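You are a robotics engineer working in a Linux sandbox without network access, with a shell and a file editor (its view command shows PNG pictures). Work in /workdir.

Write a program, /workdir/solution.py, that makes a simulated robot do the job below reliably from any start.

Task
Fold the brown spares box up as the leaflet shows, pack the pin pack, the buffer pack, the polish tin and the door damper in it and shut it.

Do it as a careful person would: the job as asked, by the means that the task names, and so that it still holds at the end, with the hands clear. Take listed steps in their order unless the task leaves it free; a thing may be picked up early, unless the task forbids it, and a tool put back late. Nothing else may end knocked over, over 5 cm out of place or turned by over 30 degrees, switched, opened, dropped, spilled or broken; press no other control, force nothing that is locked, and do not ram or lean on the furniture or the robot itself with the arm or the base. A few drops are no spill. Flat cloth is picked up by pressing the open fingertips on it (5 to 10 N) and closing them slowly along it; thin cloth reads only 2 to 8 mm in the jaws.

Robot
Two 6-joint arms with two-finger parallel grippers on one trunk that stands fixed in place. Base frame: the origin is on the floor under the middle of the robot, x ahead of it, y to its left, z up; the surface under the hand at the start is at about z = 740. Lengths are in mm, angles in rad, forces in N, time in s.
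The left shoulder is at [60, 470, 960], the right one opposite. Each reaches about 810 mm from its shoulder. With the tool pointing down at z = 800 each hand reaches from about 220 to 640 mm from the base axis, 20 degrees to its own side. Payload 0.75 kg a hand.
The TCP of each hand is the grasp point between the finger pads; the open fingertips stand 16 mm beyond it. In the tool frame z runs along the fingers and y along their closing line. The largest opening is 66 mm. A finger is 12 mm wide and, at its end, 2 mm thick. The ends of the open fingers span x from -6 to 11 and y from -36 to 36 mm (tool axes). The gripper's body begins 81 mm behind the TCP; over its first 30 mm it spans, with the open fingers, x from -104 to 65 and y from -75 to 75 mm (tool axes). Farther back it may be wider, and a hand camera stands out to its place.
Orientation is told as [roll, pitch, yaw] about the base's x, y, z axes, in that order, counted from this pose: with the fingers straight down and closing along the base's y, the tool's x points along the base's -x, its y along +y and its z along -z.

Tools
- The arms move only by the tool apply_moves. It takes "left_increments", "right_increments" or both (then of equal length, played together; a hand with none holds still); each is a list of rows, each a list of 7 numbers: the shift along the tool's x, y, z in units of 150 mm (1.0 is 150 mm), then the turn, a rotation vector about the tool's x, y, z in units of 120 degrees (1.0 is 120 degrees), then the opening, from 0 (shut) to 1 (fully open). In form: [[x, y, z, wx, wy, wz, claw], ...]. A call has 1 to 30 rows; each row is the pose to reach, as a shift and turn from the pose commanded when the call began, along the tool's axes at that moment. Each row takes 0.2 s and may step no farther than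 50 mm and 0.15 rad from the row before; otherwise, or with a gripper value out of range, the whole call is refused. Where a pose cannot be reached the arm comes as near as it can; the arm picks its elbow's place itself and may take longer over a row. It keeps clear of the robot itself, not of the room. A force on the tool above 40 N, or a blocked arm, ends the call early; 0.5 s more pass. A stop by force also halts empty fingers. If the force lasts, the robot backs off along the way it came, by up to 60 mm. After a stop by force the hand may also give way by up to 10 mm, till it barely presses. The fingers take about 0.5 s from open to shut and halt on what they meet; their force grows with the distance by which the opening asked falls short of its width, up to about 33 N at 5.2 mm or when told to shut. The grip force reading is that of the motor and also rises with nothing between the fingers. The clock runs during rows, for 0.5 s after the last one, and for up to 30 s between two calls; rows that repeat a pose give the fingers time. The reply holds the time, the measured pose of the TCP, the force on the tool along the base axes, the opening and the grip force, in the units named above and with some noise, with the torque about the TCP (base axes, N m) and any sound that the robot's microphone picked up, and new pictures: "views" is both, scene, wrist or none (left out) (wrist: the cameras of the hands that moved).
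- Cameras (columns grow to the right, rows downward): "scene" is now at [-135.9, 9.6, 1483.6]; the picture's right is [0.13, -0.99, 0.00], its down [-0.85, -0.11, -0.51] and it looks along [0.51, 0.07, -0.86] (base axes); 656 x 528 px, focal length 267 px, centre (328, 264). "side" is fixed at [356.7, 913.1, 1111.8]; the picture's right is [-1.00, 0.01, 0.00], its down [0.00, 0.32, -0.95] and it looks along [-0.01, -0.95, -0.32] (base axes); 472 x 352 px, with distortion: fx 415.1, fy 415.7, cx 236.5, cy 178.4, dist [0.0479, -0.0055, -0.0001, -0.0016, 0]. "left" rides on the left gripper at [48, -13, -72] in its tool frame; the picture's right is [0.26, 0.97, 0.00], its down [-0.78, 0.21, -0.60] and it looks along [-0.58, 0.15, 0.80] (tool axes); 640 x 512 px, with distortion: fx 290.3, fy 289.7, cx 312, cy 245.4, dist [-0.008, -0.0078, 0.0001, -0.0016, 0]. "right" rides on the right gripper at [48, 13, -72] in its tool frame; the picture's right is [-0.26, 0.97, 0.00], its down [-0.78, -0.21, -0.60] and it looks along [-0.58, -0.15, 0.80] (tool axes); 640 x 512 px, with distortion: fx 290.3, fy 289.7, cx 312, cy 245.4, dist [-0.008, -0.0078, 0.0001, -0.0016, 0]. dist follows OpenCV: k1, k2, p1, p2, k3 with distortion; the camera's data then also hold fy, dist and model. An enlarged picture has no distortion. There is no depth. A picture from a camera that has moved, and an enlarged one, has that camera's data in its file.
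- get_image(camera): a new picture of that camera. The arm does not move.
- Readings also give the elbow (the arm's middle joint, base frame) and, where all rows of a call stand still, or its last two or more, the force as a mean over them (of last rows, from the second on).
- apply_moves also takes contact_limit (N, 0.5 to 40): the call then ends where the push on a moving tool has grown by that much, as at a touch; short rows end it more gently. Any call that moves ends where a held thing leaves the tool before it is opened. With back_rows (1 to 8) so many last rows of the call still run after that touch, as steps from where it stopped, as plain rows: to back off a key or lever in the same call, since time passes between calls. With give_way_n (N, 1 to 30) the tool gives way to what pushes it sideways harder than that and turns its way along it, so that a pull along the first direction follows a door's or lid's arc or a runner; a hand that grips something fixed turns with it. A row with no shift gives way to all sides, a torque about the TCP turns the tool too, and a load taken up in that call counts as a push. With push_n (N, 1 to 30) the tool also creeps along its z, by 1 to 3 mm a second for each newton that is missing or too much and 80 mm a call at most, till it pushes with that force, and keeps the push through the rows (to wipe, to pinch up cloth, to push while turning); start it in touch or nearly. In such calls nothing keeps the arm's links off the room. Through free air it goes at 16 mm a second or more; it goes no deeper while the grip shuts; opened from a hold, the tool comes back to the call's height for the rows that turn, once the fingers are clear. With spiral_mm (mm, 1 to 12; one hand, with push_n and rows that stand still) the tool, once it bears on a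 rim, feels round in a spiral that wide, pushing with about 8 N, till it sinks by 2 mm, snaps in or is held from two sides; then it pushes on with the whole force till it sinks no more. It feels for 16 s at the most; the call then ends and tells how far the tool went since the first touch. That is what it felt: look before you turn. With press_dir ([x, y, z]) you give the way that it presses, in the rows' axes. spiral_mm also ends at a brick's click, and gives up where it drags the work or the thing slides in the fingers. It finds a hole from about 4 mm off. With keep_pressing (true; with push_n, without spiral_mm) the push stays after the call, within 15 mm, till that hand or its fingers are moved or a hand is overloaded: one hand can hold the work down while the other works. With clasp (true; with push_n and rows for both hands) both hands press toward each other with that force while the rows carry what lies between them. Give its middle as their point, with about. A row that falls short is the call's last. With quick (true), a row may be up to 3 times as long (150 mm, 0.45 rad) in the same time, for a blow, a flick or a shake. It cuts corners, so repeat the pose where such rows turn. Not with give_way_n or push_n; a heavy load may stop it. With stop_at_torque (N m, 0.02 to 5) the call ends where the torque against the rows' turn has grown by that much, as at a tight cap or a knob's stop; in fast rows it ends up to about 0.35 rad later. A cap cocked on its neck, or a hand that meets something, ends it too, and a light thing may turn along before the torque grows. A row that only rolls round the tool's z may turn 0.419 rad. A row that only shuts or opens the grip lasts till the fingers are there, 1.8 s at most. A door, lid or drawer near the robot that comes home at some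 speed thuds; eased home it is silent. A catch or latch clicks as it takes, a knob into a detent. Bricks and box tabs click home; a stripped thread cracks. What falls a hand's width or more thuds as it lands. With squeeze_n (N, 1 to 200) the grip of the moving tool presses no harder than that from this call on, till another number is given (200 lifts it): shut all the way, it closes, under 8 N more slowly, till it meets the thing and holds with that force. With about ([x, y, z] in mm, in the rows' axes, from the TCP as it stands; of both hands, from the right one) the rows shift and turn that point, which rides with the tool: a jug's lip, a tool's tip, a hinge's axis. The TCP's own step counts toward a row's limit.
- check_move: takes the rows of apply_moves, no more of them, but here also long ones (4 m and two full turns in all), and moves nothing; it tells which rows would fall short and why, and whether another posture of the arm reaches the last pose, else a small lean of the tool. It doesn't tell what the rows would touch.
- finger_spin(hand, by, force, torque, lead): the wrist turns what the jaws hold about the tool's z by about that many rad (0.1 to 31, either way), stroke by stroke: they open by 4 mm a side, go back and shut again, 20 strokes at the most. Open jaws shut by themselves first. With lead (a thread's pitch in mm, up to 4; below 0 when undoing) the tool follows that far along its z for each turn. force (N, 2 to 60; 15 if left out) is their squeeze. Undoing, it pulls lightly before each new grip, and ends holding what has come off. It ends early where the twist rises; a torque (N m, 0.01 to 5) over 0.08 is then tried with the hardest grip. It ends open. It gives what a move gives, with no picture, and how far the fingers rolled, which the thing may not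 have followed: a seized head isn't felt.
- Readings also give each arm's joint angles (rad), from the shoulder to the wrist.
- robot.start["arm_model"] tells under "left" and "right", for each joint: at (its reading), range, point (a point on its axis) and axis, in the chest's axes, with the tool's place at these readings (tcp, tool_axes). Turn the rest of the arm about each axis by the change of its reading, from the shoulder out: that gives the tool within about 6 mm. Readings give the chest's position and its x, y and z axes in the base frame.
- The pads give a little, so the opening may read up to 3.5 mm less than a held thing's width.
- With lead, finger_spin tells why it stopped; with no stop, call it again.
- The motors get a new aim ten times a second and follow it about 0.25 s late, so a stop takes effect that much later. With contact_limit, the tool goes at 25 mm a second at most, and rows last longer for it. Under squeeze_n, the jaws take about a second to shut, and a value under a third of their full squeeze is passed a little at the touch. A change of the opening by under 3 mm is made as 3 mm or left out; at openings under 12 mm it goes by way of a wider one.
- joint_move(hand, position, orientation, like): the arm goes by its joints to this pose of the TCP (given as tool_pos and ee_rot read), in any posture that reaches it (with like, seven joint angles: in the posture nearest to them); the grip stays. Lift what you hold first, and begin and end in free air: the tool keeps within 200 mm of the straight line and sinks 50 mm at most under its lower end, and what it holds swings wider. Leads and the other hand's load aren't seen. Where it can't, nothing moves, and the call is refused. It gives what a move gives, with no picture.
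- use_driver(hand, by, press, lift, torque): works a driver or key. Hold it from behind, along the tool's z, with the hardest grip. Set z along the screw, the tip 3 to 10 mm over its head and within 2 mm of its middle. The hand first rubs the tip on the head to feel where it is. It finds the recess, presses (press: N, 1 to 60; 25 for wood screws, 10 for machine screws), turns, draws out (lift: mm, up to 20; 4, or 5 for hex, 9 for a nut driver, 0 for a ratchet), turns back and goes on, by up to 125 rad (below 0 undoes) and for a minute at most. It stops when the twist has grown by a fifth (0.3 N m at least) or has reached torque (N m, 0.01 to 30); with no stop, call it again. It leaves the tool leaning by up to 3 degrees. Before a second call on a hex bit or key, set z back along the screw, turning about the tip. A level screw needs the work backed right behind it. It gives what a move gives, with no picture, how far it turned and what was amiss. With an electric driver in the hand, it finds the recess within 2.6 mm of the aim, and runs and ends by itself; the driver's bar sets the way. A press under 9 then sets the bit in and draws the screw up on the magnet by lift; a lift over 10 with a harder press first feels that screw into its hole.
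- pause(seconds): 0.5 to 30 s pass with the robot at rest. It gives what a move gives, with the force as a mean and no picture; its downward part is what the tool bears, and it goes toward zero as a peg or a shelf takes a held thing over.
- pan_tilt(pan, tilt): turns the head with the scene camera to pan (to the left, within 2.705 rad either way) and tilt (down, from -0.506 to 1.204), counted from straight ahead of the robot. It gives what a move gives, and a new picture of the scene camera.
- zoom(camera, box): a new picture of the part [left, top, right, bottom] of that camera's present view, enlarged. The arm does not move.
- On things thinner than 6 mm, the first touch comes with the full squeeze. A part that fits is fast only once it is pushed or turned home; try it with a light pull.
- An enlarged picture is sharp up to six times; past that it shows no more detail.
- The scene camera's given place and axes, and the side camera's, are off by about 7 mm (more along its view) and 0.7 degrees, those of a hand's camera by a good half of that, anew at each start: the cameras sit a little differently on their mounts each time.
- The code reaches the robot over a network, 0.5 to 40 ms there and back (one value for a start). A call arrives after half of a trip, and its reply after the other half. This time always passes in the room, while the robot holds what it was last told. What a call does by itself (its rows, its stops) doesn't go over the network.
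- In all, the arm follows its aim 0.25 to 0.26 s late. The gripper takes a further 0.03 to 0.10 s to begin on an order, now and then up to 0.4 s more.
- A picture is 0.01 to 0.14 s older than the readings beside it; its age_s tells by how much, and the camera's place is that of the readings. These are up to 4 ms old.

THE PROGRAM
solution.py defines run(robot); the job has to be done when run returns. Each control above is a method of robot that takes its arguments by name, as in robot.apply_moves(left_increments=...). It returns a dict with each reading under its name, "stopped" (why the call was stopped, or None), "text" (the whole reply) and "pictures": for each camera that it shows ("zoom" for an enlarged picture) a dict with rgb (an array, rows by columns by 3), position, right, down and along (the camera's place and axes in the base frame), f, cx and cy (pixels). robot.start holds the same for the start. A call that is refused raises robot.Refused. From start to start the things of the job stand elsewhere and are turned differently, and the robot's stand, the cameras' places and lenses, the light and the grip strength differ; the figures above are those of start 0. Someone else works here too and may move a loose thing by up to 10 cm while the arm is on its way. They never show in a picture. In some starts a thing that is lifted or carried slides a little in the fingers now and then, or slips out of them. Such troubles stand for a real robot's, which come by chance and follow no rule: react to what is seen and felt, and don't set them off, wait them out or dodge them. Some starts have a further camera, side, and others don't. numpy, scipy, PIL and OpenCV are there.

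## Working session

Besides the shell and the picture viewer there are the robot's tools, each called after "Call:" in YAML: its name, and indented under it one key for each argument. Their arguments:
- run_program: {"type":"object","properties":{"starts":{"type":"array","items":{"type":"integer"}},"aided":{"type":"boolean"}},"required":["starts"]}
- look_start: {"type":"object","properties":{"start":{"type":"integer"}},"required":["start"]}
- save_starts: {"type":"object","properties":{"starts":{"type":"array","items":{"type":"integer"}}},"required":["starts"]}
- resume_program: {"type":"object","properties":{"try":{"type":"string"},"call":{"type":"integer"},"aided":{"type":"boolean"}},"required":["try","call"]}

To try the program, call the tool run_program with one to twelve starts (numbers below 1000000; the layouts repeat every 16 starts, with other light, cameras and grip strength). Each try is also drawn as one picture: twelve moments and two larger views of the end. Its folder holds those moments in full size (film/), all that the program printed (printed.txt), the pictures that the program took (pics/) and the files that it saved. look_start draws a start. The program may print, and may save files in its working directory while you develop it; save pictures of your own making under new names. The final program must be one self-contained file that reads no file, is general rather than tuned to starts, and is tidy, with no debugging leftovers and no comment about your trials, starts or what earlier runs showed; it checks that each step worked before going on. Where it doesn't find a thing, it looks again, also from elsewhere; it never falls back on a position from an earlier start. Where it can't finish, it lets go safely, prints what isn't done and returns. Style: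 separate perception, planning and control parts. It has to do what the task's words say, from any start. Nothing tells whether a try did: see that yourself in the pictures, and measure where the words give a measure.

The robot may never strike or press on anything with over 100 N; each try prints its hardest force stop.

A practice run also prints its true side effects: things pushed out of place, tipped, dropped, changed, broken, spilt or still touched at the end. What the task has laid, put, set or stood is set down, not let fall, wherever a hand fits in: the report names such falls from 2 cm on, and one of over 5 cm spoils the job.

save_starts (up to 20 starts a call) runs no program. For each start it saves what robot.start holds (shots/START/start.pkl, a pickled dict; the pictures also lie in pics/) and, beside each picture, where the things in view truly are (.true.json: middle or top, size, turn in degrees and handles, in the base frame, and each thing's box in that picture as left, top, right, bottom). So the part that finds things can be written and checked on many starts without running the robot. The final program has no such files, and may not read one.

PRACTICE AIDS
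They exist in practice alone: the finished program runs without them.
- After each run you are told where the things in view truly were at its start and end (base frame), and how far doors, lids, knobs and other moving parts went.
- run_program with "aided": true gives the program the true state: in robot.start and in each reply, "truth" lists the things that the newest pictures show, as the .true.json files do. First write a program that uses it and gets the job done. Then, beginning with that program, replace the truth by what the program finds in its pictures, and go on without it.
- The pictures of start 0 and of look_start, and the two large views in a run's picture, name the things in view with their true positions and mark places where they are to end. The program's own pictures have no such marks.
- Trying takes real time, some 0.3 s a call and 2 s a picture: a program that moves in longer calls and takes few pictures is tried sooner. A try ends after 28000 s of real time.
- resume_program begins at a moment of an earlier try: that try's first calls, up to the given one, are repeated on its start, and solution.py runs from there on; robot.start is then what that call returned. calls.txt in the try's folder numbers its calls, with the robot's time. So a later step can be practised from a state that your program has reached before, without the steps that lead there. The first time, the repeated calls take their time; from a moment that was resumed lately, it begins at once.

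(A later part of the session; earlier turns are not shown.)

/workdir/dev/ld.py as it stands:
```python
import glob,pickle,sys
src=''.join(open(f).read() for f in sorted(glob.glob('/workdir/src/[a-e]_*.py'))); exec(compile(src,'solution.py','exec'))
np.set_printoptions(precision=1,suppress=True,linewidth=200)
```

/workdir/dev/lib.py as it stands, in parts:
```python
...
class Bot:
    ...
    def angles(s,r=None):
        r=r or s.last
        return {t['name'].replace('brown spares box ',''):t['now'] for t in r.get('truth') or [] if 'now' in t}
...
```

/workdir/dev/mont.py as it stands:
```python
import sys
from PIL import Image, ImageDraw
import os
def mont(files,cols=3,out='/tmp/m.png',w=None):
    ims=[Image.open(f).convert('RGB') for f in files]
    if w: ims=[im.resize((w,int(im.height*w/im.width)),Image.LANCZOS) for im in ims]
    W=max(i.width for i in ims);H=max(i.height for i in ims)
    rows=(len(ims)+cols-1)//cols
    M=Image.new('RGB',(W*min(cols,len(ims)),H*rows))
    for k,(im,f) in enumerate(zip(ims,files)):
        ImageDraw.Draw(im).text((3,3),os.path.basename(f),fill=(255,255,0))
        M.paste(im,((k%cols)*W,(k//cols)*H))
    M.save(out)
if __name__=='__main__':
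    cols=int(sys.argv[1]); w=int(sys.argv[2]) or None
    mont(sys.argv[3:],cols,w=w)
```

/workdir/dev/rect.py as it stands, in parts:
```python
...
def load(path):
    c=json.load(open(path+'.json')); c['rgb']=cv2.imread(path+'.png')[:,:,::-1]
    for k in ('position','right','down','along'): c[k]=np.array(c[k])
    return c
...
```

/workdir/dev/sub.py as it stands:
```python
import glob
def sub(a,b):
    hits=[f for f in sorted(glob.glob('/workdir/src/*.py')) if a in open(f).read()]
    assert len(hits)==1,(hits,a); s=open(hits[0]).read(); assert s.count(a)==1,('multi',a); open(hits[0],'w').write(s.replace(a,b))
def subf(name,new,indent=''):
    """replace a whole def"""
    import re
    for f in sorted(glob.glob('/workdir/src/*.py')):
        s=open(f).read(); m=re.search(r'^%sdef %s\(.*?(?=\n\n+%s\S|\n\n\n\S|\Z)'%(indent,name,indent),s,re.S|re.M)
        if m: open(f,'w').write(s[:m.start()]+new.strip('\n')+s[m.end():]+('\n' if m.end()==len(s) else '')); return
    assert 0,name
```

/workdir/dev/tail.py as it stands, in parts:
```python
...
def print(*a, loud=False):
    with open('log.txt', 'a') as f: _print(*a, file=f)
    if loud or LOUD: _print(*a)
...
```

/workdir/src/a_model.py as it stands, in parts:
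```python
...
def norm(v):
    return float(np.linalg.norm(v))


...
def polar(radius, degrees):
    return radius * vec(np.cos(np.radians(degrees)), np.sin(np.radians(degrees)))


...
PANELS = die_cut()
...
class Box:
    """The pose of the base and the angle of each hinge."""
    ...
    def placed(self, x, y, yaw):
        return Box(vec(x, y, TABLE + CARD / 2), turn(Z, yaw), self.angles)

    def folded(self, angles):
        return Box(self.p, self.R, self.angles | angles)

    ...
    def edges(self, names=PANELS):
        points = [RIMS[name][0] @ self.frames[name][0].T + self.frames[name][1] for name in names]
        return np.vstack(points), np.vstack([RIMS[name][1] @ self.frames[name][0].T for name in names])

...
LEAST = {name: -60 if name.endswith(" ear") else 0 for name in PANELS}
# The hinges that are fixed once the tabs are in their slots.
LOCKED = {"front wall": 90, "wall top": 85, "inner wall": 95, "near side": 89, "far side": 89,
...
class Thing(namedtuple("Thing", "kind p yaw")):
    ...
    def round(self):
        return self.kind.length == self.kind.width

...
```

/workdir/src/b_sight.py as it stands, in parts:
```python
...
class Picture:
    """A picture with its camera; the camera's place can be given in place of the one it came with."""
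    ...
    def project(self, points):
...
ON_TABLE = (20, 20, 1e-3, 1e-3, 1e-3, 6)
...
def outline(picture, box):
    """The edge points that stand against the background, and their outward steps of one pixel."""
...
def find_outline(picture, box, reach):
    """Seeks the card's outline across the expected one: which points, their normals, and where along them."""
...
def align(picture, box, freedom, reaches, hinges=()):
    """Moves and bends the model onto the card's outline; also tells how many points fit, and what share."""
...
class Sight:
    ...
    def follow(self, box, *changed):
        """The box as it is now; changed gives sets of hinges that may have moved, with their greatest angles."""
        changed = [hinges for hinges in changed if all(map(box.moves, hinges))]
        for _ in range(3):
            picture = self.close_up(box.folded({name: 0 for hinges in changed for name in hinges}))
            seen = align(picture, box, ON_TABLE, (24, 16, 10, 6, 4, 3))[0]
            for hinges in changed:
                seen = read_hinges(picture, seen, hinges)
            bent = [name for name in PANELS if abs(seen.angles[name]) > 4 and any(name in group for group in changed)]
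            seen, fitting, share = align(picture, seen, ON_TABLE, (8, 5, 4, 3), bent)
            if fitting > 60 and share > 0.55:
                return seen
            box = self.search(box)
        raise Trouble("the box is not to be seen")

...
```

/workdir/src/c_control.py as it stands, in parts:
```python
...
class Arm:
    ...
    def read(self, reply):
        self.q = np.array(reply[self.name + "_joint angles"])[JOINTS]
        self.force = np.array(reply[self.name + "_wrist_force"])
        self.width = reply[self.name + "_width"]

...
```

```bash
cd /workdir && for s in 1 2 9 12 13; do echo == $s; grep -E "roll_inne:163[79]|roll_fron:1609|click" runs/071_start$s/log.txt | cut -c1-120 | sed 's/nfe.*| l/l/'; done; cat src/c_control.py | sed -n '/^class Hands/,$p'
```

```text
== 1
  #393 roll_inne:1637 FW 89 top 96 IW 64 l(1 -73 8) F(-3 6 0) w24 | 397 -62 179
  #395 roll_inne:1637 FW 89 top 94 IW 67 l(0 -74 9) F(3 -2 10) w23 | 397 -62 179
  #397 roll_inne:1637 FW 89 top 89 IW 74 l(0 -75 9) F(3 -5 10) w22 | 397 -62 179
  #399 roll_inne:1637 FW 89 top 81 IW 85 l(0 -77 8) F(0 8 14) w19 | 397 -62 179
  #401 roll_inne:1637 FW 90 top 71 IW 109 l(0 -82 8) F(7 4 15) w8 | 398 -62 179
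   #402 heard: click, click
  #403 roll_inne:1639 FW 90 top 80 IW 100 l(0 -82 6) F(0 0 2) w9 | 398 -62 179
  #406 roll_fron:1609 FW 90 top 81 IW 98 l(-1 -80 6) F(-3 4 -2) w66 | 398 -62 179
== 2
  #358 roll_inne:1637 FW 89 top 90 IW 73 l(1 -73 6) F(-8 11 0) w23 | 411 -65 180
  #360 roll_inne:1637 FW 89 top 78 IW 90 l(1 -76 6) F(6 -6 3) w18 | 411 -65 180
  #362 roll_inne:1637 FW 90 top 70 IW 110 l(0 -80 6) F(2 -5 0) w8 | 412 -66 179
  #364 roll_inne:1639 FW 90 top 76 IW 104 l(0 -79 6) F(-3 4 4) w9 | 412 -66 179
  #367 roll_fron:1609 FW 90 top 78 IW 101 l(-1 -77 6) F(-3 4 -2) w66 | 412 -66 179
   #372 heard: click, click
== 9
  #479 roll_inne:1637 FW 89 top 84 IW 81 l(1 -75 5) F(-4 7 0) w21 | 378 -53 180
  #481 roll_inne:1637 FW 90 top 70 IW 104 l(0 -78 5) F(4 -4 6) w13 | 379 -54 180
  #483 roll_inne:1637 FW 90 top 71 IW 109 l(0 -81 5) F(7 -8 3) w8 | 379 -54 180
   #484 heard: click, click
  #485 roll_inne:1639 FW 90 top 81 IW 100 l(0 -81 1) F(1 -6 17) w9 | 379 -54 180
  #488 roll_fron:1609 FW 90 top 81 IW 98 l(0 -82 1) F(-1 0 1) w66 | 379 -54 180
== 12
  #458 roll_inne:1637 FW 89 top 86 IW 78 l(2 -74 6) F(-2 5 0) w22 | 340 -61 181
  #460 roll_inne:1637 FW 89 top 72 IW 102 l(1 -78 5) F(3 -3 9) w14 | 340 -61 181
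  #462 roll_inne:1637 FW 90 top 70 IW 110 l(1 -80 5) F(4 -5 6) w8 | 340 -61 181
   #463 heard: click, click
  #464 roll_inne:1639 FW 90 top 80 IW 100 l(0 -80 0) F(0 2 14) w9 | 340 -61 181
  #467 roll_fron:1609 FW 90 top 80 IW 99 l(-1 -82 0) F(-2 2 3) w66 | 340 -62 181
== 13
  #418 roll_inne:1637 FW 89 top 91 IW 71 l(0 -75 4) F(-5 8 0) w24 | 398 -61 179
  #420 roll_inne:1637 FW 90 top 71 IW 109 l(0 -82 4) F(-3 1 0) w9 | 399 -62 179
   #421 heard: click, click
  #422 roll_inne:1639 FW 90 top 80 IW 100 l(-1 -81 4) F(-4 1 6) w9 | 399 -62 179
  #425 roll_fron:1609 FW 90 top 80 IW 99 l(1 -78 5) F(0 -2 -1) w66 | 399 -62 179
class Hands:
    """Moves both arms, keeping count of the poses that they were told."""

    def __init__(self, robot):
        self.robot = robot
        self.left, self.right = self.both = [Arm(robot.start, name) for name in ("left", "right")]
        self.adrift = True
        self.clicks = 0

    def take(self, reply):
        for arm in self.both:
            if arm.name + "_joint angles" in reply:
                arm.read(reply)
        self.clicks += sum(line.count("click") for line in reply["text"].splitlines() if "heard" in line)
        return reply

    def wait(self, seconds):
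        self.take(self.robot.pause(seconds=seconds))

    def resync(self):
        """After a stop, tells each arm its aim outright, so that the count of what it was told is true again."""
        for arm in self.both if self.adrift else ():
            q = arm.posture(arm.aim.p, arm.aim.R)
            p, R = arm.chain.pose(q)
            self.take(self.robot.joint_move(hand=arm.name, position=(p - R @ TIP).tolist(),
                                            orientation=Rotation.from_matrix(R @ DOWN).as_euler("xyz").tolist(),
                                            like=np.insert(q, 2, 0).tolist()))
            arm.sent = q
        self.adrift = False

    @staticmethod
    def divided(arm, script):
        """The commands within the joints' limits, in steps that the robot accepts."""
        rows, q0, w0 = [], arm.sent, arm.claw
        for q, w in script:
            q = np.clip(q, arm.chain.limits[0] + 0.03, arm.chain.limits[1] - 0.03)
            (p0, R0), (p1, R1) = arm.chain.pose(q0), arm.chain.pose(q)
            n = int(np.ceil(max(norm(p1 - p0) / 43, norm(to_vector(R0.T @ R1)) / 0.14, 0.01)))
            rows += [(q0 + (q - q0) * i / n, w0 + (w - w0) * i / n) for i in range(1, n + 1)]
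            q0, w0 = q, w
        return rows

    @staticmethod
    def increments(arm, rows):
        p0, R0 = arm.chain.pose(arm.sent)
        poses = [(*arm.chain.pose(q), w) for q, w in rows]
        return [np.r_[R0.T @ (p - R @ TIP - p0 + R0 @ TIP) / 150, to_vector(R0.T @ R) / np.radians(120),
                      np.clip(w / OPEN, 0, 1)].tolist() for p, R, w in poses]

    def play(self, scripts, rest=0, **options):
        """Sends joint commands as rows, followed by so many rows at rest."""
        scripts = {arm: self.divided(arm, script) for arm, script in scripts.items()}
        count = max(map(len, scripts.values())) + rest
        for first in range(0, count, 30):
            parts = {arm: [rows[min(i, len(rows) - 1)] for i in range(first, min(first + 30, count))]
                     for arm, rows in scripts.items()}
            call = {arm.name + "_increments": self.increments(arm, rows) for arm, rows in parts.items()}
            reply = self.take(self.robot.apply_moves(**call, **options))
            for arm, rows in parts.items():
                arm.sent, arm.claw = rows[-1]
            astray = [arm for arm in self.both if reply["stopped"] or f"{arm.name} hand out of reach" in reply["text"]]
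            if astray:
                self.adrift = True
                for arm in astray:
                    arm.sent = arm.q
                    arm.rebase()
                raise Trouble(reply["stopped"] or "a hand fell short of its aim")

    def move(self, paths, step=20, swing=0.1, **options):
        self.play({arm: arm.plan(aims, step, swing) for arm, aims in paths.items()}, **options)

    def settle(self, *arms, within=1.0):
        """Takes out what error friction has left."""
        for _ in range(4):
            scripts = {}
            for arm in arms:
                if norm(arm.pose()[0] - arm.aim.p) > within:
                    error = arm.joints(arm.aim.p, arm.aim.R, arm.q) - arm.q
                    low, high = arm.chain.slack(arm.q)
                    lead = np.where(error > 0, np.maximum(high, arm.sent - arm.q), np.minimum(low, arm.sent - arm.q))
                    moves = np.abs(error) > vec(1, 1, 1.5, 3, 3, 6) / 1000
                    scripts[arm] = [(np.where(moves, arm.q + lead + error, arm.sent), arm.claw)]
            if scripts:
                self.play(scripts)

    def grip(self, arm, squeeze, aim=Aim(w=0)):
        """Shuts the fingers; tells their opening once they have come to rest."""
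        self.move({arm: [aim]}, rest=3, squeeze_n=squeeze)
        for _ in range(6):
            before = arm.width
            self.wait(0.5)
            if before - arm.width < 0.6:
                break
        return arm.width

    def bear(self, arm, force, tries=4):
        """Makes a fingertip that rests on something press straight down with this force."""
        for _ in range(tries):
            error = arm.force - force * Z
            if abs(error[2]) < 3 and norm(error[:2]) < 6:
                break
            error *= (0.6, 0.6, 0.9)
            self.play({arm: [(arm.sent + arm.strain(arm.q, error * min(1, 12 / norm(error))), arm.claw)]}, rest=2)
        arm.aim = arm.aim._replace(p=arm.pose()[0], F=-force * Z)

    def relax(self, *arms):
        pushing = [arm for arm in arms if arm.aim.F.any()]
        if pushing:
            self.move({arm: [Aim(F=ZERO)] for arm in pushing})
        for arm in arms:
            arm.rebase()

    def rise(self, *arms, height=TABLE + 115):
        self.relax(*arms)
        paths = {arm: [Aim(arm.within_reach(vec(*arm.aim.p[:2], height), arm.aim.R))]
                 for arm in arms if arm.aim.p[2] < height - 10}
        if paths:
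            self.move(paths)
```

```bash
cd /workdir && for s in 1 12; do echo == $s; sed -n '/STEP 5/,$p' runs/071_start$s/log.txt | head -22 | cut -c1-220; done; sed -n '/^5[0-9][0-9] /p' runs/071_start12/calls.txt | head -3 | cut -c1-200; head -3 runs/071_start12/calls.txt | cut -c1-200
```

```text
== 1
STEP 5 pack the things call 454 t 745
   #456 tow (407,-66,179)->(365,40)
   #471 carry l polish tin (564,119)->(400,-2) tilt 12 roll 0
   #499 carry l pin pack (298,272)->(401,60) tilt 0 roll 0
   #513 stopped in row 10 (left hand): the held thing left the tool; the commanded pose is now the measured one
   #514 TROUBLE stopped in row 10 (left hand): the held thing left the tool; the commanded pose is now the @ carry:1441
   #526 carry l pin pack (383,127)->(406,292) tilt 0 roll 0
   #539 TROUBLE the pin pack has moved @ carry:1428
   #542 carry l pin pack (383,127)->(402,292) tilt 0 roll 0
   #555 TROUBLE the pin pack has moved @ carry:1428
   #558 carry l pin pack (383,127)->(402,292) tilt 0 roll 0
   #571 TROUBLE the pin pack has moved @ carry:1428
   #574 carry l pin pack (384,127)->(402,292) tilt 0 roll 0
   #587 TROUBLE the pin pack has moved @ carry:1428
   #590 carry l pin pack (384,127)->(402,292) tilt 0 roll 0
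   #603 TROUBLE the pin pack has moved @ carry:1428
   #606 carry l pin pack (383,127)->(402,292) tilt 0 roll 0
   #619 TROUBLE the pin pack has moved @ carry:1428
   #622 carry l pin pack (384,127)->(402,292) tilt 0 roll 0
   #635 TROUBLE the pin pack has moved @ carry:1428
   #638 carry l pin pack (383,127)->(402,292) tilt 0 roll 0
   #651 TROUBLE the pin pack has moved @ carry:1428
== 12
STEP 5 pack the things call 505 t 818
   #507 tow (338,-60,181)->(365,40)
   #521 carry l polish tin (220,200)->(403,0) tilt 0 roll 0
   #546 carry l pin pack (409,214)->(404,62) tilt 0 roll 0
   #568 carry l buffer pack (565,213)->(330,64) tilt 0 roll 0
   #586 stopped in row 15 (left hand): the held thing left the tool; the commanded pose is now the measured one
   #586 TROUBLE stopped in row 15 (left hand): the held thing left the tool; the commanded pose is now the @ carry:1441
   #594 carry l buffer pack (410,110)->(418,216) tilt 0 roll 0
   #601 TROUBLE the buffer pack has moved @ carry:1428
   #604 carry l buffer pack (410,110)->(418,216) tilt 0 roll 0
   #611 TROUBLE the buffer pack has moved @ carry:1428
   #614 carry l buffer pack (410,110)->(418,216) tilt 0 roll 0
   #621 TROUBLE the buffer pack has moved @ carry:1428
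   #624 carry l buffer pack (410,110)->(418,216) tilt 0 roll 0
   #631 TROUBLE the buffer pack has moved @ carry:1428
   #634 carry l buffer pack (410,110)->(418,216) tilt 0 roll 0
   #641 TROUBLE the buffer pack has moved @ carry:1428
   #644 carry l buffer pack (410,110)->(418,216) tilt 0 roll 0
   #651 TROUBLE the buffer pack has moved @ carry:1428
   #654 carry l buffer pack (410,110)->(418,216) tilt 0 roll 0
   #661 TROUBLE the buffer pack has moved @ carry:1428
   #664 carry l buffer pack (410,110)->(418,216) tilt 0 roll 0
500 805.2 s apply_moves
501 806.6 s apply_moves
502 808.5 s apply_moves
1 2.6 s apply_moves
2 3.4 s joint_move
3 4.1 s joint_move
```

```bash
cd /workdir && ls runs/071_start6/pics/*zoom.png | tail -14 | tr '\n' ' '; echo; ls runs/071_start9/pics/*zoom.png | tail -8| tr '\n' ' '; echo;  ls runs/071_start13/pics/*zoom.png | tail -14| tr '\n' ' '; ls runs/071_start6/*.pkl
```

```text
runs/071_start6/pics/190_zoom.png runs/071_start6/pics/209_zoom.png runs/071_start6/pics/211_zoom.png runs/071_start6/pics/213_zoom.png runs/071_start6/pics/225_zoom.png runs/071_start6/pics/226_zoom.png runs/071_start6/pics/229_zoom.png runs/071_start6/pics/253_zoom.png runs/071_start6/pics/255_zoom.png runs/071_start6/pics/257_zoom.png runs/071_start6/pics/280_zoom.png runs/071_start6/pics/282_zoom.png runs/071_start6/pics/284_zoom.png runs/071_start6/pics/306_zoom.png 
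runs/071_start9/pics/620_zoom.png runs/071_start9/pics/621_zoom.png runs/071_start9/pics/643_zoom.png runs/071_start9/pics/644_zoom.png runs/071_start9/pics/645_zoom.png runs/071_start9/pics/646_zoom.png runs/071_start9/pics/647_zoom.png runs/071_start9/pics/648_zoom.png 
runs/071_start13/pics/521_zoom.png runs/071_start13/pics/523_zoom.png runs/071_start13/pics/534_zoom.png runs/071_start13/pics/535_zoom.png runs/071_start13/pics/536_zoom.png runs/071_start13/pics/537_zoom.png runs/071_start13/pics/538_zoom.png runs/071_start13/pics/539_zoom.png runs/071_start13/pics/541_zoom.png runs/071_start13/pics/542_zoom.png runs/071_start13/pics/543_zoom.png runs/071_start13/pics/544_zoom.png runs/071_start13/pics/545_zoom.png runs/071_start13/pics/546_zoom.png runs/071_start6/follow0086.pkl
runs/071_start6/follow0105.pkl
runs/071_start6/follow0120.pkl
runs/071_start6/follow0156.pkl
runs/071_start6/follow0177.pkl
runs/071_start6/follow0192.pkl
runs/071_start6/follow0217.pkl
runs/071_start6/follow0242.pkl
runs/071_start6/follow0266.pkl
```

```bash
cd /workdir && python3 dev/mont.py 3 520 runs/071_start6/pics/306_zoom.png runs/071_start9/pics/643_zoom.png runs/071_start13/pics/534_zoom.png $(ls runs/071_start1/pics/*zoom.png | awk -F/ '{split($4,a,"_"); if (a[1]+0>560) print}' | sort -t/ -k4 -n | head -1) $(ls runs/071_start12/pics/*zoom.png | awk -F/ '{split($4,a,"_"); if (a[1]+0>650) print}' | sort -t/ -k4 -n | head -1) runs/071_start6/pics/280_zoom.png
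```

```text
(no output)
```

View /tmp/m.png

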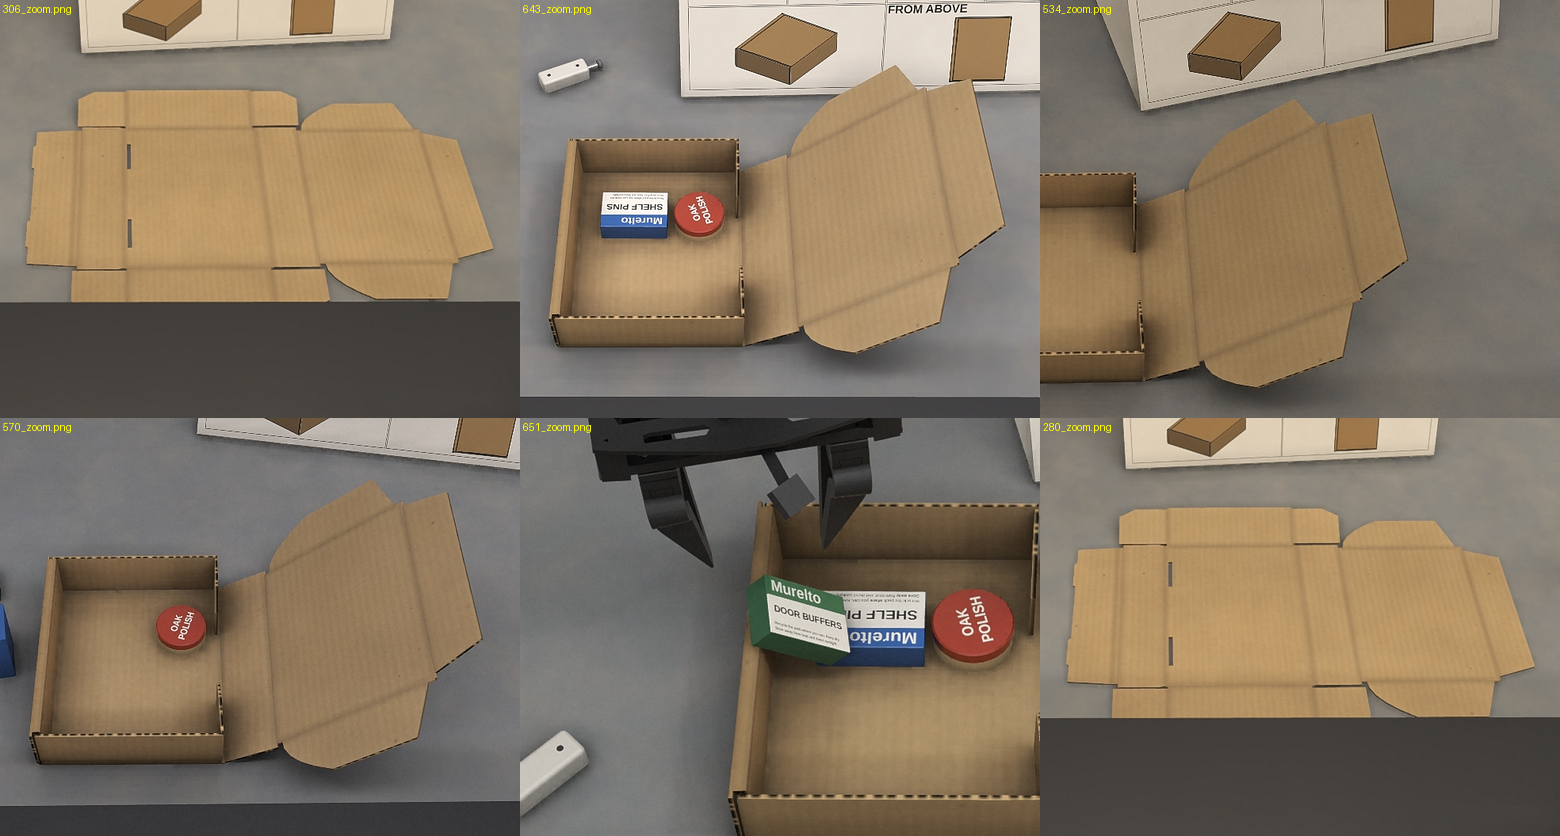

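```bash
cd /workdir && grep -H -B2 -A4 "left the tool" runs/06[45]*/printed.txt runs/066*/log.txt 2>/dev/null | grep -v TROUBLE | cut -c6-190 | head -50; sed -n '/^def grip_point/,/^def viewpoints/p' src/d_plan.py | head -120; sed -n '/def route/,/^    def [a-z_]*(/p' src/c_control.py
```

```text
066_start4/log.txt-   mark 65 far
066_start4/log.txt-   #66 carry l door damper (340,194)->(334,216) tilt 0 roll 0
066_start4/log.txt:   #78 stopped in row 3 (left hand): the held thing left the tool; the commanded pose is now the measured one
066_start4/log.txt-   #85 carry l door damper (340,194)->(334,216) tilt 0 roll 0
066_start4/log.txt-   #105 carry l door damper (336,212)->(334,216) tilt 0 roll 0
066_start4/log.txt-   #126 carry l door damper (336,214)->(334,216) tilt 0 roll 0
066_start4/log.txt-   #147 drag (398,-38,161)->(350,-65)
def grip_point(thing):
    return thing.p + Z * 7.5


def askew(thing, other):
    return 0 if thing.round else abs(wrap(2 * (other.yaw - thing.yaw))) / 2


def grasps(arm, room, thing, others):
    """The ways to take a thing, the best first: its heading in the hand, the pitch and the roll."""
    def cost(option):
        held, pitch, roll = option
        fingers = Thing(thing.kind._replace(length=0), thing.p, held.yaw).shape(22, thing.kind.width + 46)
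        crowding = sum(max(0, 4 - gap(fingers, other.footprint())) for other in others)
        awkward = abs(wrap(held.yaw - np.degrees(np.arctan2(*(thing.p - arm.shoulder)[1::-1]))))
        return abs(pitch) + 2.5 * abs(roll) + 2 * askew(thing, held) + 3 * crowding + awkward / 60

    turned = [held for by in range(0, 360, 15) if askew(thing, held := thing._replace(yaw=thing.yaw + by)) < 31]
    for held, pitch, roll in sorted(product(turned, range(-36, 37, 6), [0] if thing.round else range(-30, 31, 6)),
                                    key=cost):
        if workable(arm, room, grip_point(thing), tool_for(held, pitch, roll), 592):
            yield held, pitch, roll


def plan_carry(arm, room, thing, others, places, steepest):
    """The tool's axes for taking a thing and for setting it at one of the places, and that place; or None."""
    for held, pitch, roll in grasps(arm, room, thing, others):
        if max(abs(pitch), 2 * abs(roll), 2 * askew(thing, held)) > steepest + 1:
            continue
        take = tool_for(held, pitch, roll)
        for place in places:
            turns = [place._replace(yaw=place.yaw + by) for by in (0, 180)]
            for laid in sorted(turns, key=lambda option: abs(wrap(option.yaw - held.yaw))):
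                if all(workable(arm, room, grip_point(laid) + Z * up, tool_for(laid, pitch), 592) for up in (0, 75)):
                    return take, tool_for(laid, pitch), laid
    return None


def places_aside(arm, room, thing, others, needed):
    """Free places on the table, away from the work, where this hand easily takes the thing again."""
    apart = np.hypot(PLAN.x - arm.shoulder[0], PLAN.y - arm.shoulder[1])
    crowd = np.minimum(PLAN.distance(PLAN.cover([other.footprint() for other in others])), 70)
    good = ((room.to_rim > 45) & (room.to_standing > 90) & (PLAN.distance(needed) > 45) & (crowd > 48)
            & (PLAN.x > 295) & (apart < 560) & ((PLAN.y > 215) if arm.side > 0 else (PLAN.y < -500)))
    cost = np.linalg.norm(PLAN.points - thing.p, axis=2) - 6 * crowd
    for p in PLAN.points[good][np.argsort(cost[good])][:200:40]:
        yield Thing(thing.kind, p, np.degrees(np.arctan2(*(p - arm.shoulder)[1::-1])))


def lies_inside(box, thing):
    """Whether a thing lies in the box, clear of where the wings and the flap come down."""
    u, v, _ = np.array([box.local(p) for p in thing.shape(thing.kind.length, thing.kind.width)]).T
    return np.abs(u).max() < 84 and v.min() > -67 and v.max() < 78


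def places_inside(box, thing, others):
    """The thing's own place in the box or, if another thing is in the way, the nearest free ones."""
    u0, v0, heading = thing.kind.place
    options = [(u0, v0, heading), *product(range(-42, 43, 14), range(-34, 43, 15), (0, 90))]
    places = [Thing(thing.kind, box.at(u, v, CARD), box.yaw + 90 + by)
              for u, v, by in sorted(options, key=lambda option: np.hypot(option[0] - u0, option[1] - v0))]
    return [place for place in places if lies_inside(box, place)
            and all(gap(place.footprint(), other.footprint()) > 2 for other in others)][:1]


class Section:
    """The upright plane across a hinge, in which d runs outward from the hinge and z up from the table."""

    def __init__(self, origin, outward, closing):
        self.origin, self.n = origin, outward
        self.outer = np.sign(outward @ closing)
        self.slant = ZERO

    def axes(self, lean):
        return frame(self.slant - Z - self.n * tan(lean), self.n * self.outer)

    def slanted(self, arm, d, lean):
        """Slants the tool along the hinge: a little to leave the other hand room, and as far as it takes to reach d."""
        along = cross(Z, self.n)
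        along *= np.sign(along @ (self.origin - arm.shoulder))
        self.slant = along * tan(least_tilt(arm, [self.origin + self.n * d],
                                            lambda tilt: frame(along * tan(tilt) - Z - self.n * tan(lean),
                                                               self.n * self.outer), 8))
        return self

    def aim(self, d, z, lean, w=OPEN, push=(0, 0), finger=1):
        """Puts the outer finger (1), the inner one (-1) or the point between them (0) at d and z."""
        R = self.axes(lean)
        p = self.origin + self.n * d + Z * z - R[:, 1] * self.outer * finger * w / 2
        return Aim(p, R, w, self.n * push[0] + Z * push[1])

    def place(self, p):
        return vec((p - self.origin) @ self.n, p[2] - self.origin[2])

    def outer_finger(self, arm):
        p, R = arm.pose()
        return self.place(p + R[:, 1] * self.outer * arm.width / 2)
    def route(self, p, R, w=None, floor=lambda p: 0):
        """Aims along a line that keeps above the floor, with the wrist turning the way its joints allow."""
        first, last = self.joints(self.aim.p, self.aim.R, self.q), self.posture(p, R)
        n = int(max(np.abs(last - first).max() / 0.13, norm(p - self.aim.p) / 38)) + 1
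        aims = []
        for f in np.arange(1, n) / n:
            at, Q = self.aim.p + f * (p - self.aim.p), self.chain.pose(first + f * (last - first) + self.offset)[1]
            at[2] = max(at[2], floor(at))
            aims.append(Aim(self.within_reach(at, Q), Q))
        return aims + [Aim(p, R, w)]


class Hands:
    """Moves both arms, keeping count of the poses that they were told."""

    def __init__(self, robot):
```

```bash
cd /workdir && sed -n '70,79p' runs/066_start4/calls.txt | tr '\n' ';'; echo; sed -n '505,515p' runs/071_start1/calls.txt| tr '\n' ';'; echo; sed -n '577,587p' runs/071_start12/calls.txt| tr '\n' ';'; echo; sed -n '480,492p' runs/071_start1/calls.txt| tr '\n' ';'; echo; grep -c " carry " runs/06[4569]*/log.txt runs/071*/log.txt | tr '\n' ' '; grep -il "slid\|slip" runs/0[67]*/printed.txt runs/0[67]*/log.txt; sed -n '/^def headroom/,/^def /p;/^STATIONS/,/^def /p' src/d_plan.py; ls runs/071_start1/film | head -20
```

```text
70 122.7 s apply_moves;71 123.5 s apply_moves;72 124.6 s apply_moves;73 125.4 s apply_moves;74 126.2 s apply_moves;75 127.5 s apply_moves;76 128.5 s pause;77 129.6 s pause;78 131.0 s apply_moves;79 132.4 s apply_moves;
505 807.8 s apply_moves;506 809.1 s apply_moves;507 809.9 s apply_moves;508 810.6 s apply_moves;509 812.1 s apply_moves;510 813.1 s pause;511 814.1 s pause;512 815.7 s apply_moves;513 819.4 s apply_moves;514 822.7 s apply_moves;515 824.5 s apply_moves;
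577 913.9 s apply_moves;578 914.6 s apply_moves;579 915.3 s apply_moves;580 916.0 s apply_moves;581 916.8 s apply_moves;582 918.3 s apply_moves;583 919.3 s pause;584 920.3 s pause;585 921.9 s apply_moves;586 926.0 s apply_moves;587 927.3 s apply_moves;
480 775.8 s apply_moves;481 776.5 s apply_moves;482 777.2 s apply_moves;483 777.9 s apply_moves;484 779.5 s apply_moves;485 780.5 s pause;486 781.5 s pause;487 783.0 s apply_moves;488 786.6 s apply_moves;489 788.3 s apply_moves;490 789.0 s apply_moves;491 789.8 s apply_moves;492 791.3 s apply_moves;
runs/066_start12/log.txt:3 runs/066_start14/log.txt:7 runs/066_start2/log.txt:1 runs/066_start3/log.txt:7 runs/066_start4/log.txt:8 runs/066_start5/log.txt:7 runs/066_start6/log.txt:0 runs/066_start7/log.txt:6 runs/069_start12/log.txt:2 runs/069_start2/log.txt:1 runs/069_start6/log.txt:6 runs/069_start9/log.txt:3 runs/071_start0/log.txt:4 runs/071_start1/log.txt:130 runs/071_start10/log.txt:1 runs/071_start12/log.txt:124 runs/071_start13/log.txt:1 runs/071_start2/log.txt:5 runs/071_start6/log.txt:2 runs/071_start9/log.txt:5 STATIONS = {"far side": Station(-65, 350, 320, 378, 58, 187, 0),
            "near side": Station(-65, 402, 393, 470, 162, 0, 0),
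            "near ears": Station(-65, 398, 385, 470, 58, 0, 0),
            "far ears": Station(-65, 388, 330, 412, 58, 190, 0),
            "walls": Station(-65, 390, 330, 425, 58, 0, 0),
            "left packs": Station(40, 365, 335, 385, 58, 0, 0),
            "right packs": Station(-65, 390, 335, 430, 58, 0, 0),
            "flap": Station(125, 385, 368, 400, 58, 0, 0),
            "far wing": Station(125, 385, 335, 400, 58, 174, 225),
            "near wing": Station(125, 385, 368, 460, 150, 0, 0),
            "lid": Station(45, 385, 340, 400, 58, 0, 0)}


def workable(arm, room, p, R, reach=REACH):
def headroom(box):
    """For each place of the fingertips, the height at which the hand clears the box."""
    points = box.edges()[0]

    def floor(p):
        apart = np.linalg.norm(points[:, :2] - p[:2], axis=1)
        return np.max(points[:, 2] + np.interp(apart, (55, 130, 180), (22, -60, -300)))

    return floor


def viewpoints(arm, target):
00_0s.png
01_79s.png
02_175s.png
03_340s.png
04_648s.png
05_895s.png
06_1107s.png
07_1513s.png
08_2068s.png
09_2547s.png
10_2975s.png
11_3387s.png
```

```bash
cd /workdir && cat dev/tf.py; ls runs/071_start9/*.pkl runs/071_start13/*.pkl | tr '\n' ' ' | sed 's/runs.071_//g'; python3 dev/tf.py 071 2>&1 | tail -30 | cut -c1-200
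```

```text
exec(open('/workdir/dev/ld.py').read())
import time
def follow(picture,box,changed):
    s=Sight.__new__(Sight); s.close_up=lambda *a:picture
    def no(b): raise Trouble('lost')
    s.search=no
    return s.follow(box,*changed)
bad=0;n=0;t0=time.time()
for f in sorted(sum([glob.glob(f'/workdir/runs/{a}*/follow*.pkl') for a in sys.argv[1:] or ['']],[])):
    pic,place,b,ch,truth=pickle.load(open(f,'rb'))
    if not ch: continue
    if isinstance(ch,dict):
        ch=[{k:ch[k] for k in g} for g in (('back wall','lid'),('front wall','wall top'),('wall top','inner wall')) if g[0] in ch]+[{k:m} for k,m in ch.items() if k not in ('back wall','lid','front wall','wall top','inner wall')]
        if ch[0].get('back wall')==92: ch.append({'flap':100})
    ang=dict(b[2])
    if ang['inner wall']>85 and abs(truth.get('inner wall',{}).get('now',95)-95)<8: ang|=LOCKED
    for k in ang:
        if not any(k in g for g in ch) and k in truth and 'now' in truth[k] and abs(truth[k]['now']-ang[k])>12: ang[k]=truth[k]['now']
    box=Box(b[0],b[1],ang); n+=1
    try: r=follow(Picture(pic,place),box,ch)
    except Trouble: print(f[14:],'LOST'); continue
    e=['%s %.0f/%.0f'%(k,r.angles[k],truth[k]['now']) for k in r.angles if k in truth and 'now' in truth[k] and abs(r.angles[k]-truth[k]['now'])>6]
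    if '-v' in sys.argv: print(f[14:-4],{k:int(r.angles[k]) for g in ch for k in g})
    if e: print(f[14:-4],*e); bad+=1
print(n,'pictures',bad,'off','%.1fs each'%((time.time()-t0)/n))
start13/follow0086.pkl start13/follow0104.pkl start13/follow0120.pkl start13/follow0154.pkl start13/follow0195.pkl start13/follow0216.pkl start13/follow0250.pkl start13/follow0273.pkl start13/follow0293.pkl start13/follow0307.pkl start13/follow0326.pkl start13/follow0348.pkl start13/follow0385.pkl start13/follow0435.pkl start13/follow0469.pkl start9/follow0081.pkl start9/follow0100.pkl start9/follow0124.pkl start9/follow0144.pkl start9/follow0158.pkl start9/follow0191.pkl start9/follow0230.pkl start9/follow0267.pkl start9/follow0283.pkl start9/follow0315.pkl start9/follow0337.pkl start9/follow0358.pkl start9/follow0371.pkl start9/follow0390.pkl start9/follow0408.pkl start9/follow0444.pkl start9/follow0498.pkl start9/follow0529.pkl start9/follow0545.pkl start9/follow0567.pkl 071_start0/follow0719 flap 58/85
071_start12/follow0424 inner wall 13/1
071_start2/follow0713 flap 55/86
071_start6/follow0217 far back ear 12/0
071_start6/follow0242 far back ear 12/0
071_start6/follow0266 far back ear 9/0
82 pictures 6 off 1.7s each
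```

```bash
cd /workdir && cat > dev/vis.py <<'EOF'
exec(open('/workdir/dev/ld.py').read())
import json
def pic(f,place=None):
    d=json.load(open(f+'.json')); d['rgb']=cv2.imread(f+'.png')[...,::-1].copy(); return Picture(d,place)
def draw(P,box,reach=3,layer=None):
    im=np.uint8(P.rgb[...,::-1]).copy() if layer is None else cv2.cvtColor(np.uint8(np.clip(np.nan_to_num(layer),0,1)*255),cv2.COLOR_GRAY2BGR)
    pts=box.edges()[0]
    for x,y in P.project(pts[outline(P,box)[0]]): cv2.circle(im,(int(x),int(y)),1,(0,0,255),-1)
    for x,y in P.project(pts[find_outline(P,box,reach)[0]]): cv2.circle(im,(int(x),int(y)),1,(0,255,0),-1)
    return im
EOF
cat > /tmp/f1.py <<'EOF'
exec(open('/workdir/dev/vis.py').read())
out=[]
for run,pk,pics,at in (('071_start9','0567',('643',),None),('071_start13','0469',('523','534'),(364,39,180))):
    d,place,b,ch,truth=pickle.load(open(f'/workdir/runs/{run}/follow{pk}.pkl','rb'))
    box=Box(*b)
    if at: box=box.folded({'back wall':31,'lid':12}).placed(*at)
    print(box.p,box.yaw,{k:int(v) for k,v in box.angles.items() if v})
    for n in pics:
        P=pic(f'/workdir/runs/{run}/pics/{n}_zoom',place)
        s=align(P,box,ON_TABLE,(24,16,10,6,4,3))[0]; s,fit,share=align(P,s,ON_TABLE,(8,5,4,3)); print(run,n,s.p,fit,share)
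        out.append(draw(P,s))
cv2.imwrite('/tmp/m.png',np.hstack([cv2.resize(o,(520,418)) for o in out]))
EOF
python3 /tmp/f1.py
```

```text
[364.5  38.2 741.4] 179.25640503522112 {'front wall': 90, 'wall top': 85, 'inner wall': 95, 'back wall': 30, 'lid': 12, 'near side': 89, 'near front ear': 90, 'near back ear': 90, 'far side': 89, 'far front ear': 90, 'far back ear': 92}
071_start9 643 [364.6  38.1 741.4] 179 0.5359281437125748
[364.   39.  741.4] 180.0 {'front wall': 90, 'wall top': 85, 'inner wall': 95, 'back wall': 31, 'lid': 12, 'near side': 89, 'near front ear': 90, 'near back ear': 91, 'far side': 89, 'far front ear': 90, 'far back ear': 92}
071_start13 523 [364.8  38.6 741.4] 6 0.02553191489361702
071_start13 534 [362.1  34.6 741.4] 97 0.4311111111111111
```

View /tmp/m.png

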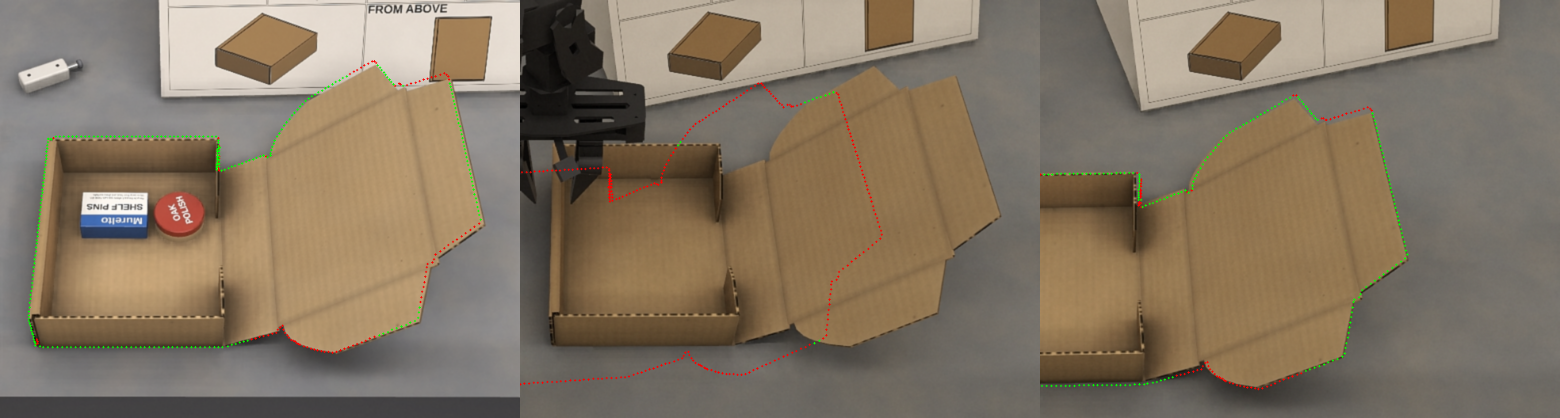

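```bash
cd /workdir && PYTHONPATH=dev python3 - <<'EOF'
from sub import *
sub('''            bent = [name for name in PANELS if abs(seen.angles[name]) > 4 and any(name in group for group in changed)]
''','''            bent = [name for name in PANELS
                    if abs(seen.angles[name]) > 4 and any(name in group for group in (SAGGING, *changed))]
''')
sub('''# The hinges that are fixed once''','''# The hinges that go on giving way under the lid's weight.
SAGGING = ("back wall", "lid")
# The hinges that are fixed once''')
EOF
cat > /tmp/f2.py <<'EOF'
exec(open('/workdir/dev/ld.py').read())
rng=np.random.default_rng(0); good=[];bad=[]
fs=sorted(glob.glob('/workdir/runs/0[67]*/follow*.pkl')); fs=[f for f in fs if not ('071_start1' in f and int(f[-8:-4])>600)]
for f in fs[::2]:
    pic,place,b,ch,truth=pickle.load(open(f,'rb'))
    if isinstance(ch,dict) or ch: continue
    P=Picture(pic,place); box=Box(*b); bent=[n for n in SAGGING if box.angles[n]>4]
    def fit(box):
        s=align(P,box,ON_TABLE,(24,16,10,6,4,3))[0]; return align(P,s,ON_TABLE,(8,5,4,3),bent)
    s,n,sh=fit(box); t=truth.get('brown spares box')
    if sh>0.45: good.append((round(sh,2),int(n),f[14:-4]))
    for k in range(3):
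        a=rng.uniform(0,360); w=s.placed(*(s.p[:2]+polar(rng.uniform(20,70),a)),s.yaw+rng.normal()*6); r,n,sh=fit(w)
        if norm(r.p-s.p)>6: bad.append((round(sh,2),int(n),int(norm(r.p-s.p)),f[14:-4]))
print(len(good),*sorted(good)[:8],sep='\n'); print(len(bad),*sorted(bad)[::-1][:8],sep='\n')
EOF
python3 /tmp/f2.py | sed 's/np.float64//'
```

```text
75
((0.77), 278, '066_start14/follow0712')
((0.78), 269, '071_start0/follow0609')
((0.79), 277, '066_start3/follow0693')
((0.83), 270, '071_start9/follow0567')
((0.84), 299, '066_start5/follow0679')
((0.85), 275, '064_start1/follow0481')
((0.85), 276, '064_start1/follow0517')
((0.86), 279, '066_start14/follow0561')
254
((1.0), 457, 50, '071_start10/follow0302')
((1.0), 457, 50, '071_start10/follow0302')
((0.99), 411, 57, '071_start12/follow0333')
((0.99), 411, 57, '071_start12/follow0333')
((0.99), 344, 39, '066_start12/follow0125')
((0.99), 344, 39, '066_start12/follow0125')
((0.99), 314, 46, '064_start1/follow0159')
((0.99), 294, 24, '066_start7/follow0084')
```

```bash
cd /workdir && sed -i 's/    if sh>0.45: good.append(\(.*\))$/    if sh<0.7: continue\n    good.append(\1)/' /tmp/f2.py && python3 /tmp/f2.py | sed 's/np.float64//' | tail -9
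```

```text
147
((0.53), 143, 6, '069_start2/follow0082')
((0.42), 151, 8, '071_start2/follow0448')
((0.37), 135, 26, '064_start1/follow0123')
((0.36), 122, 6, '071_start12/follow0147')
((0.33), 140, 24, '069_start6/follow0111')
((0.3), 103, 16, '064_start8/follow0494')
((0.29), 95, 12, '069_start9/follow0081')
((0.29), 69, 30, '066_start14/follow0083')
```

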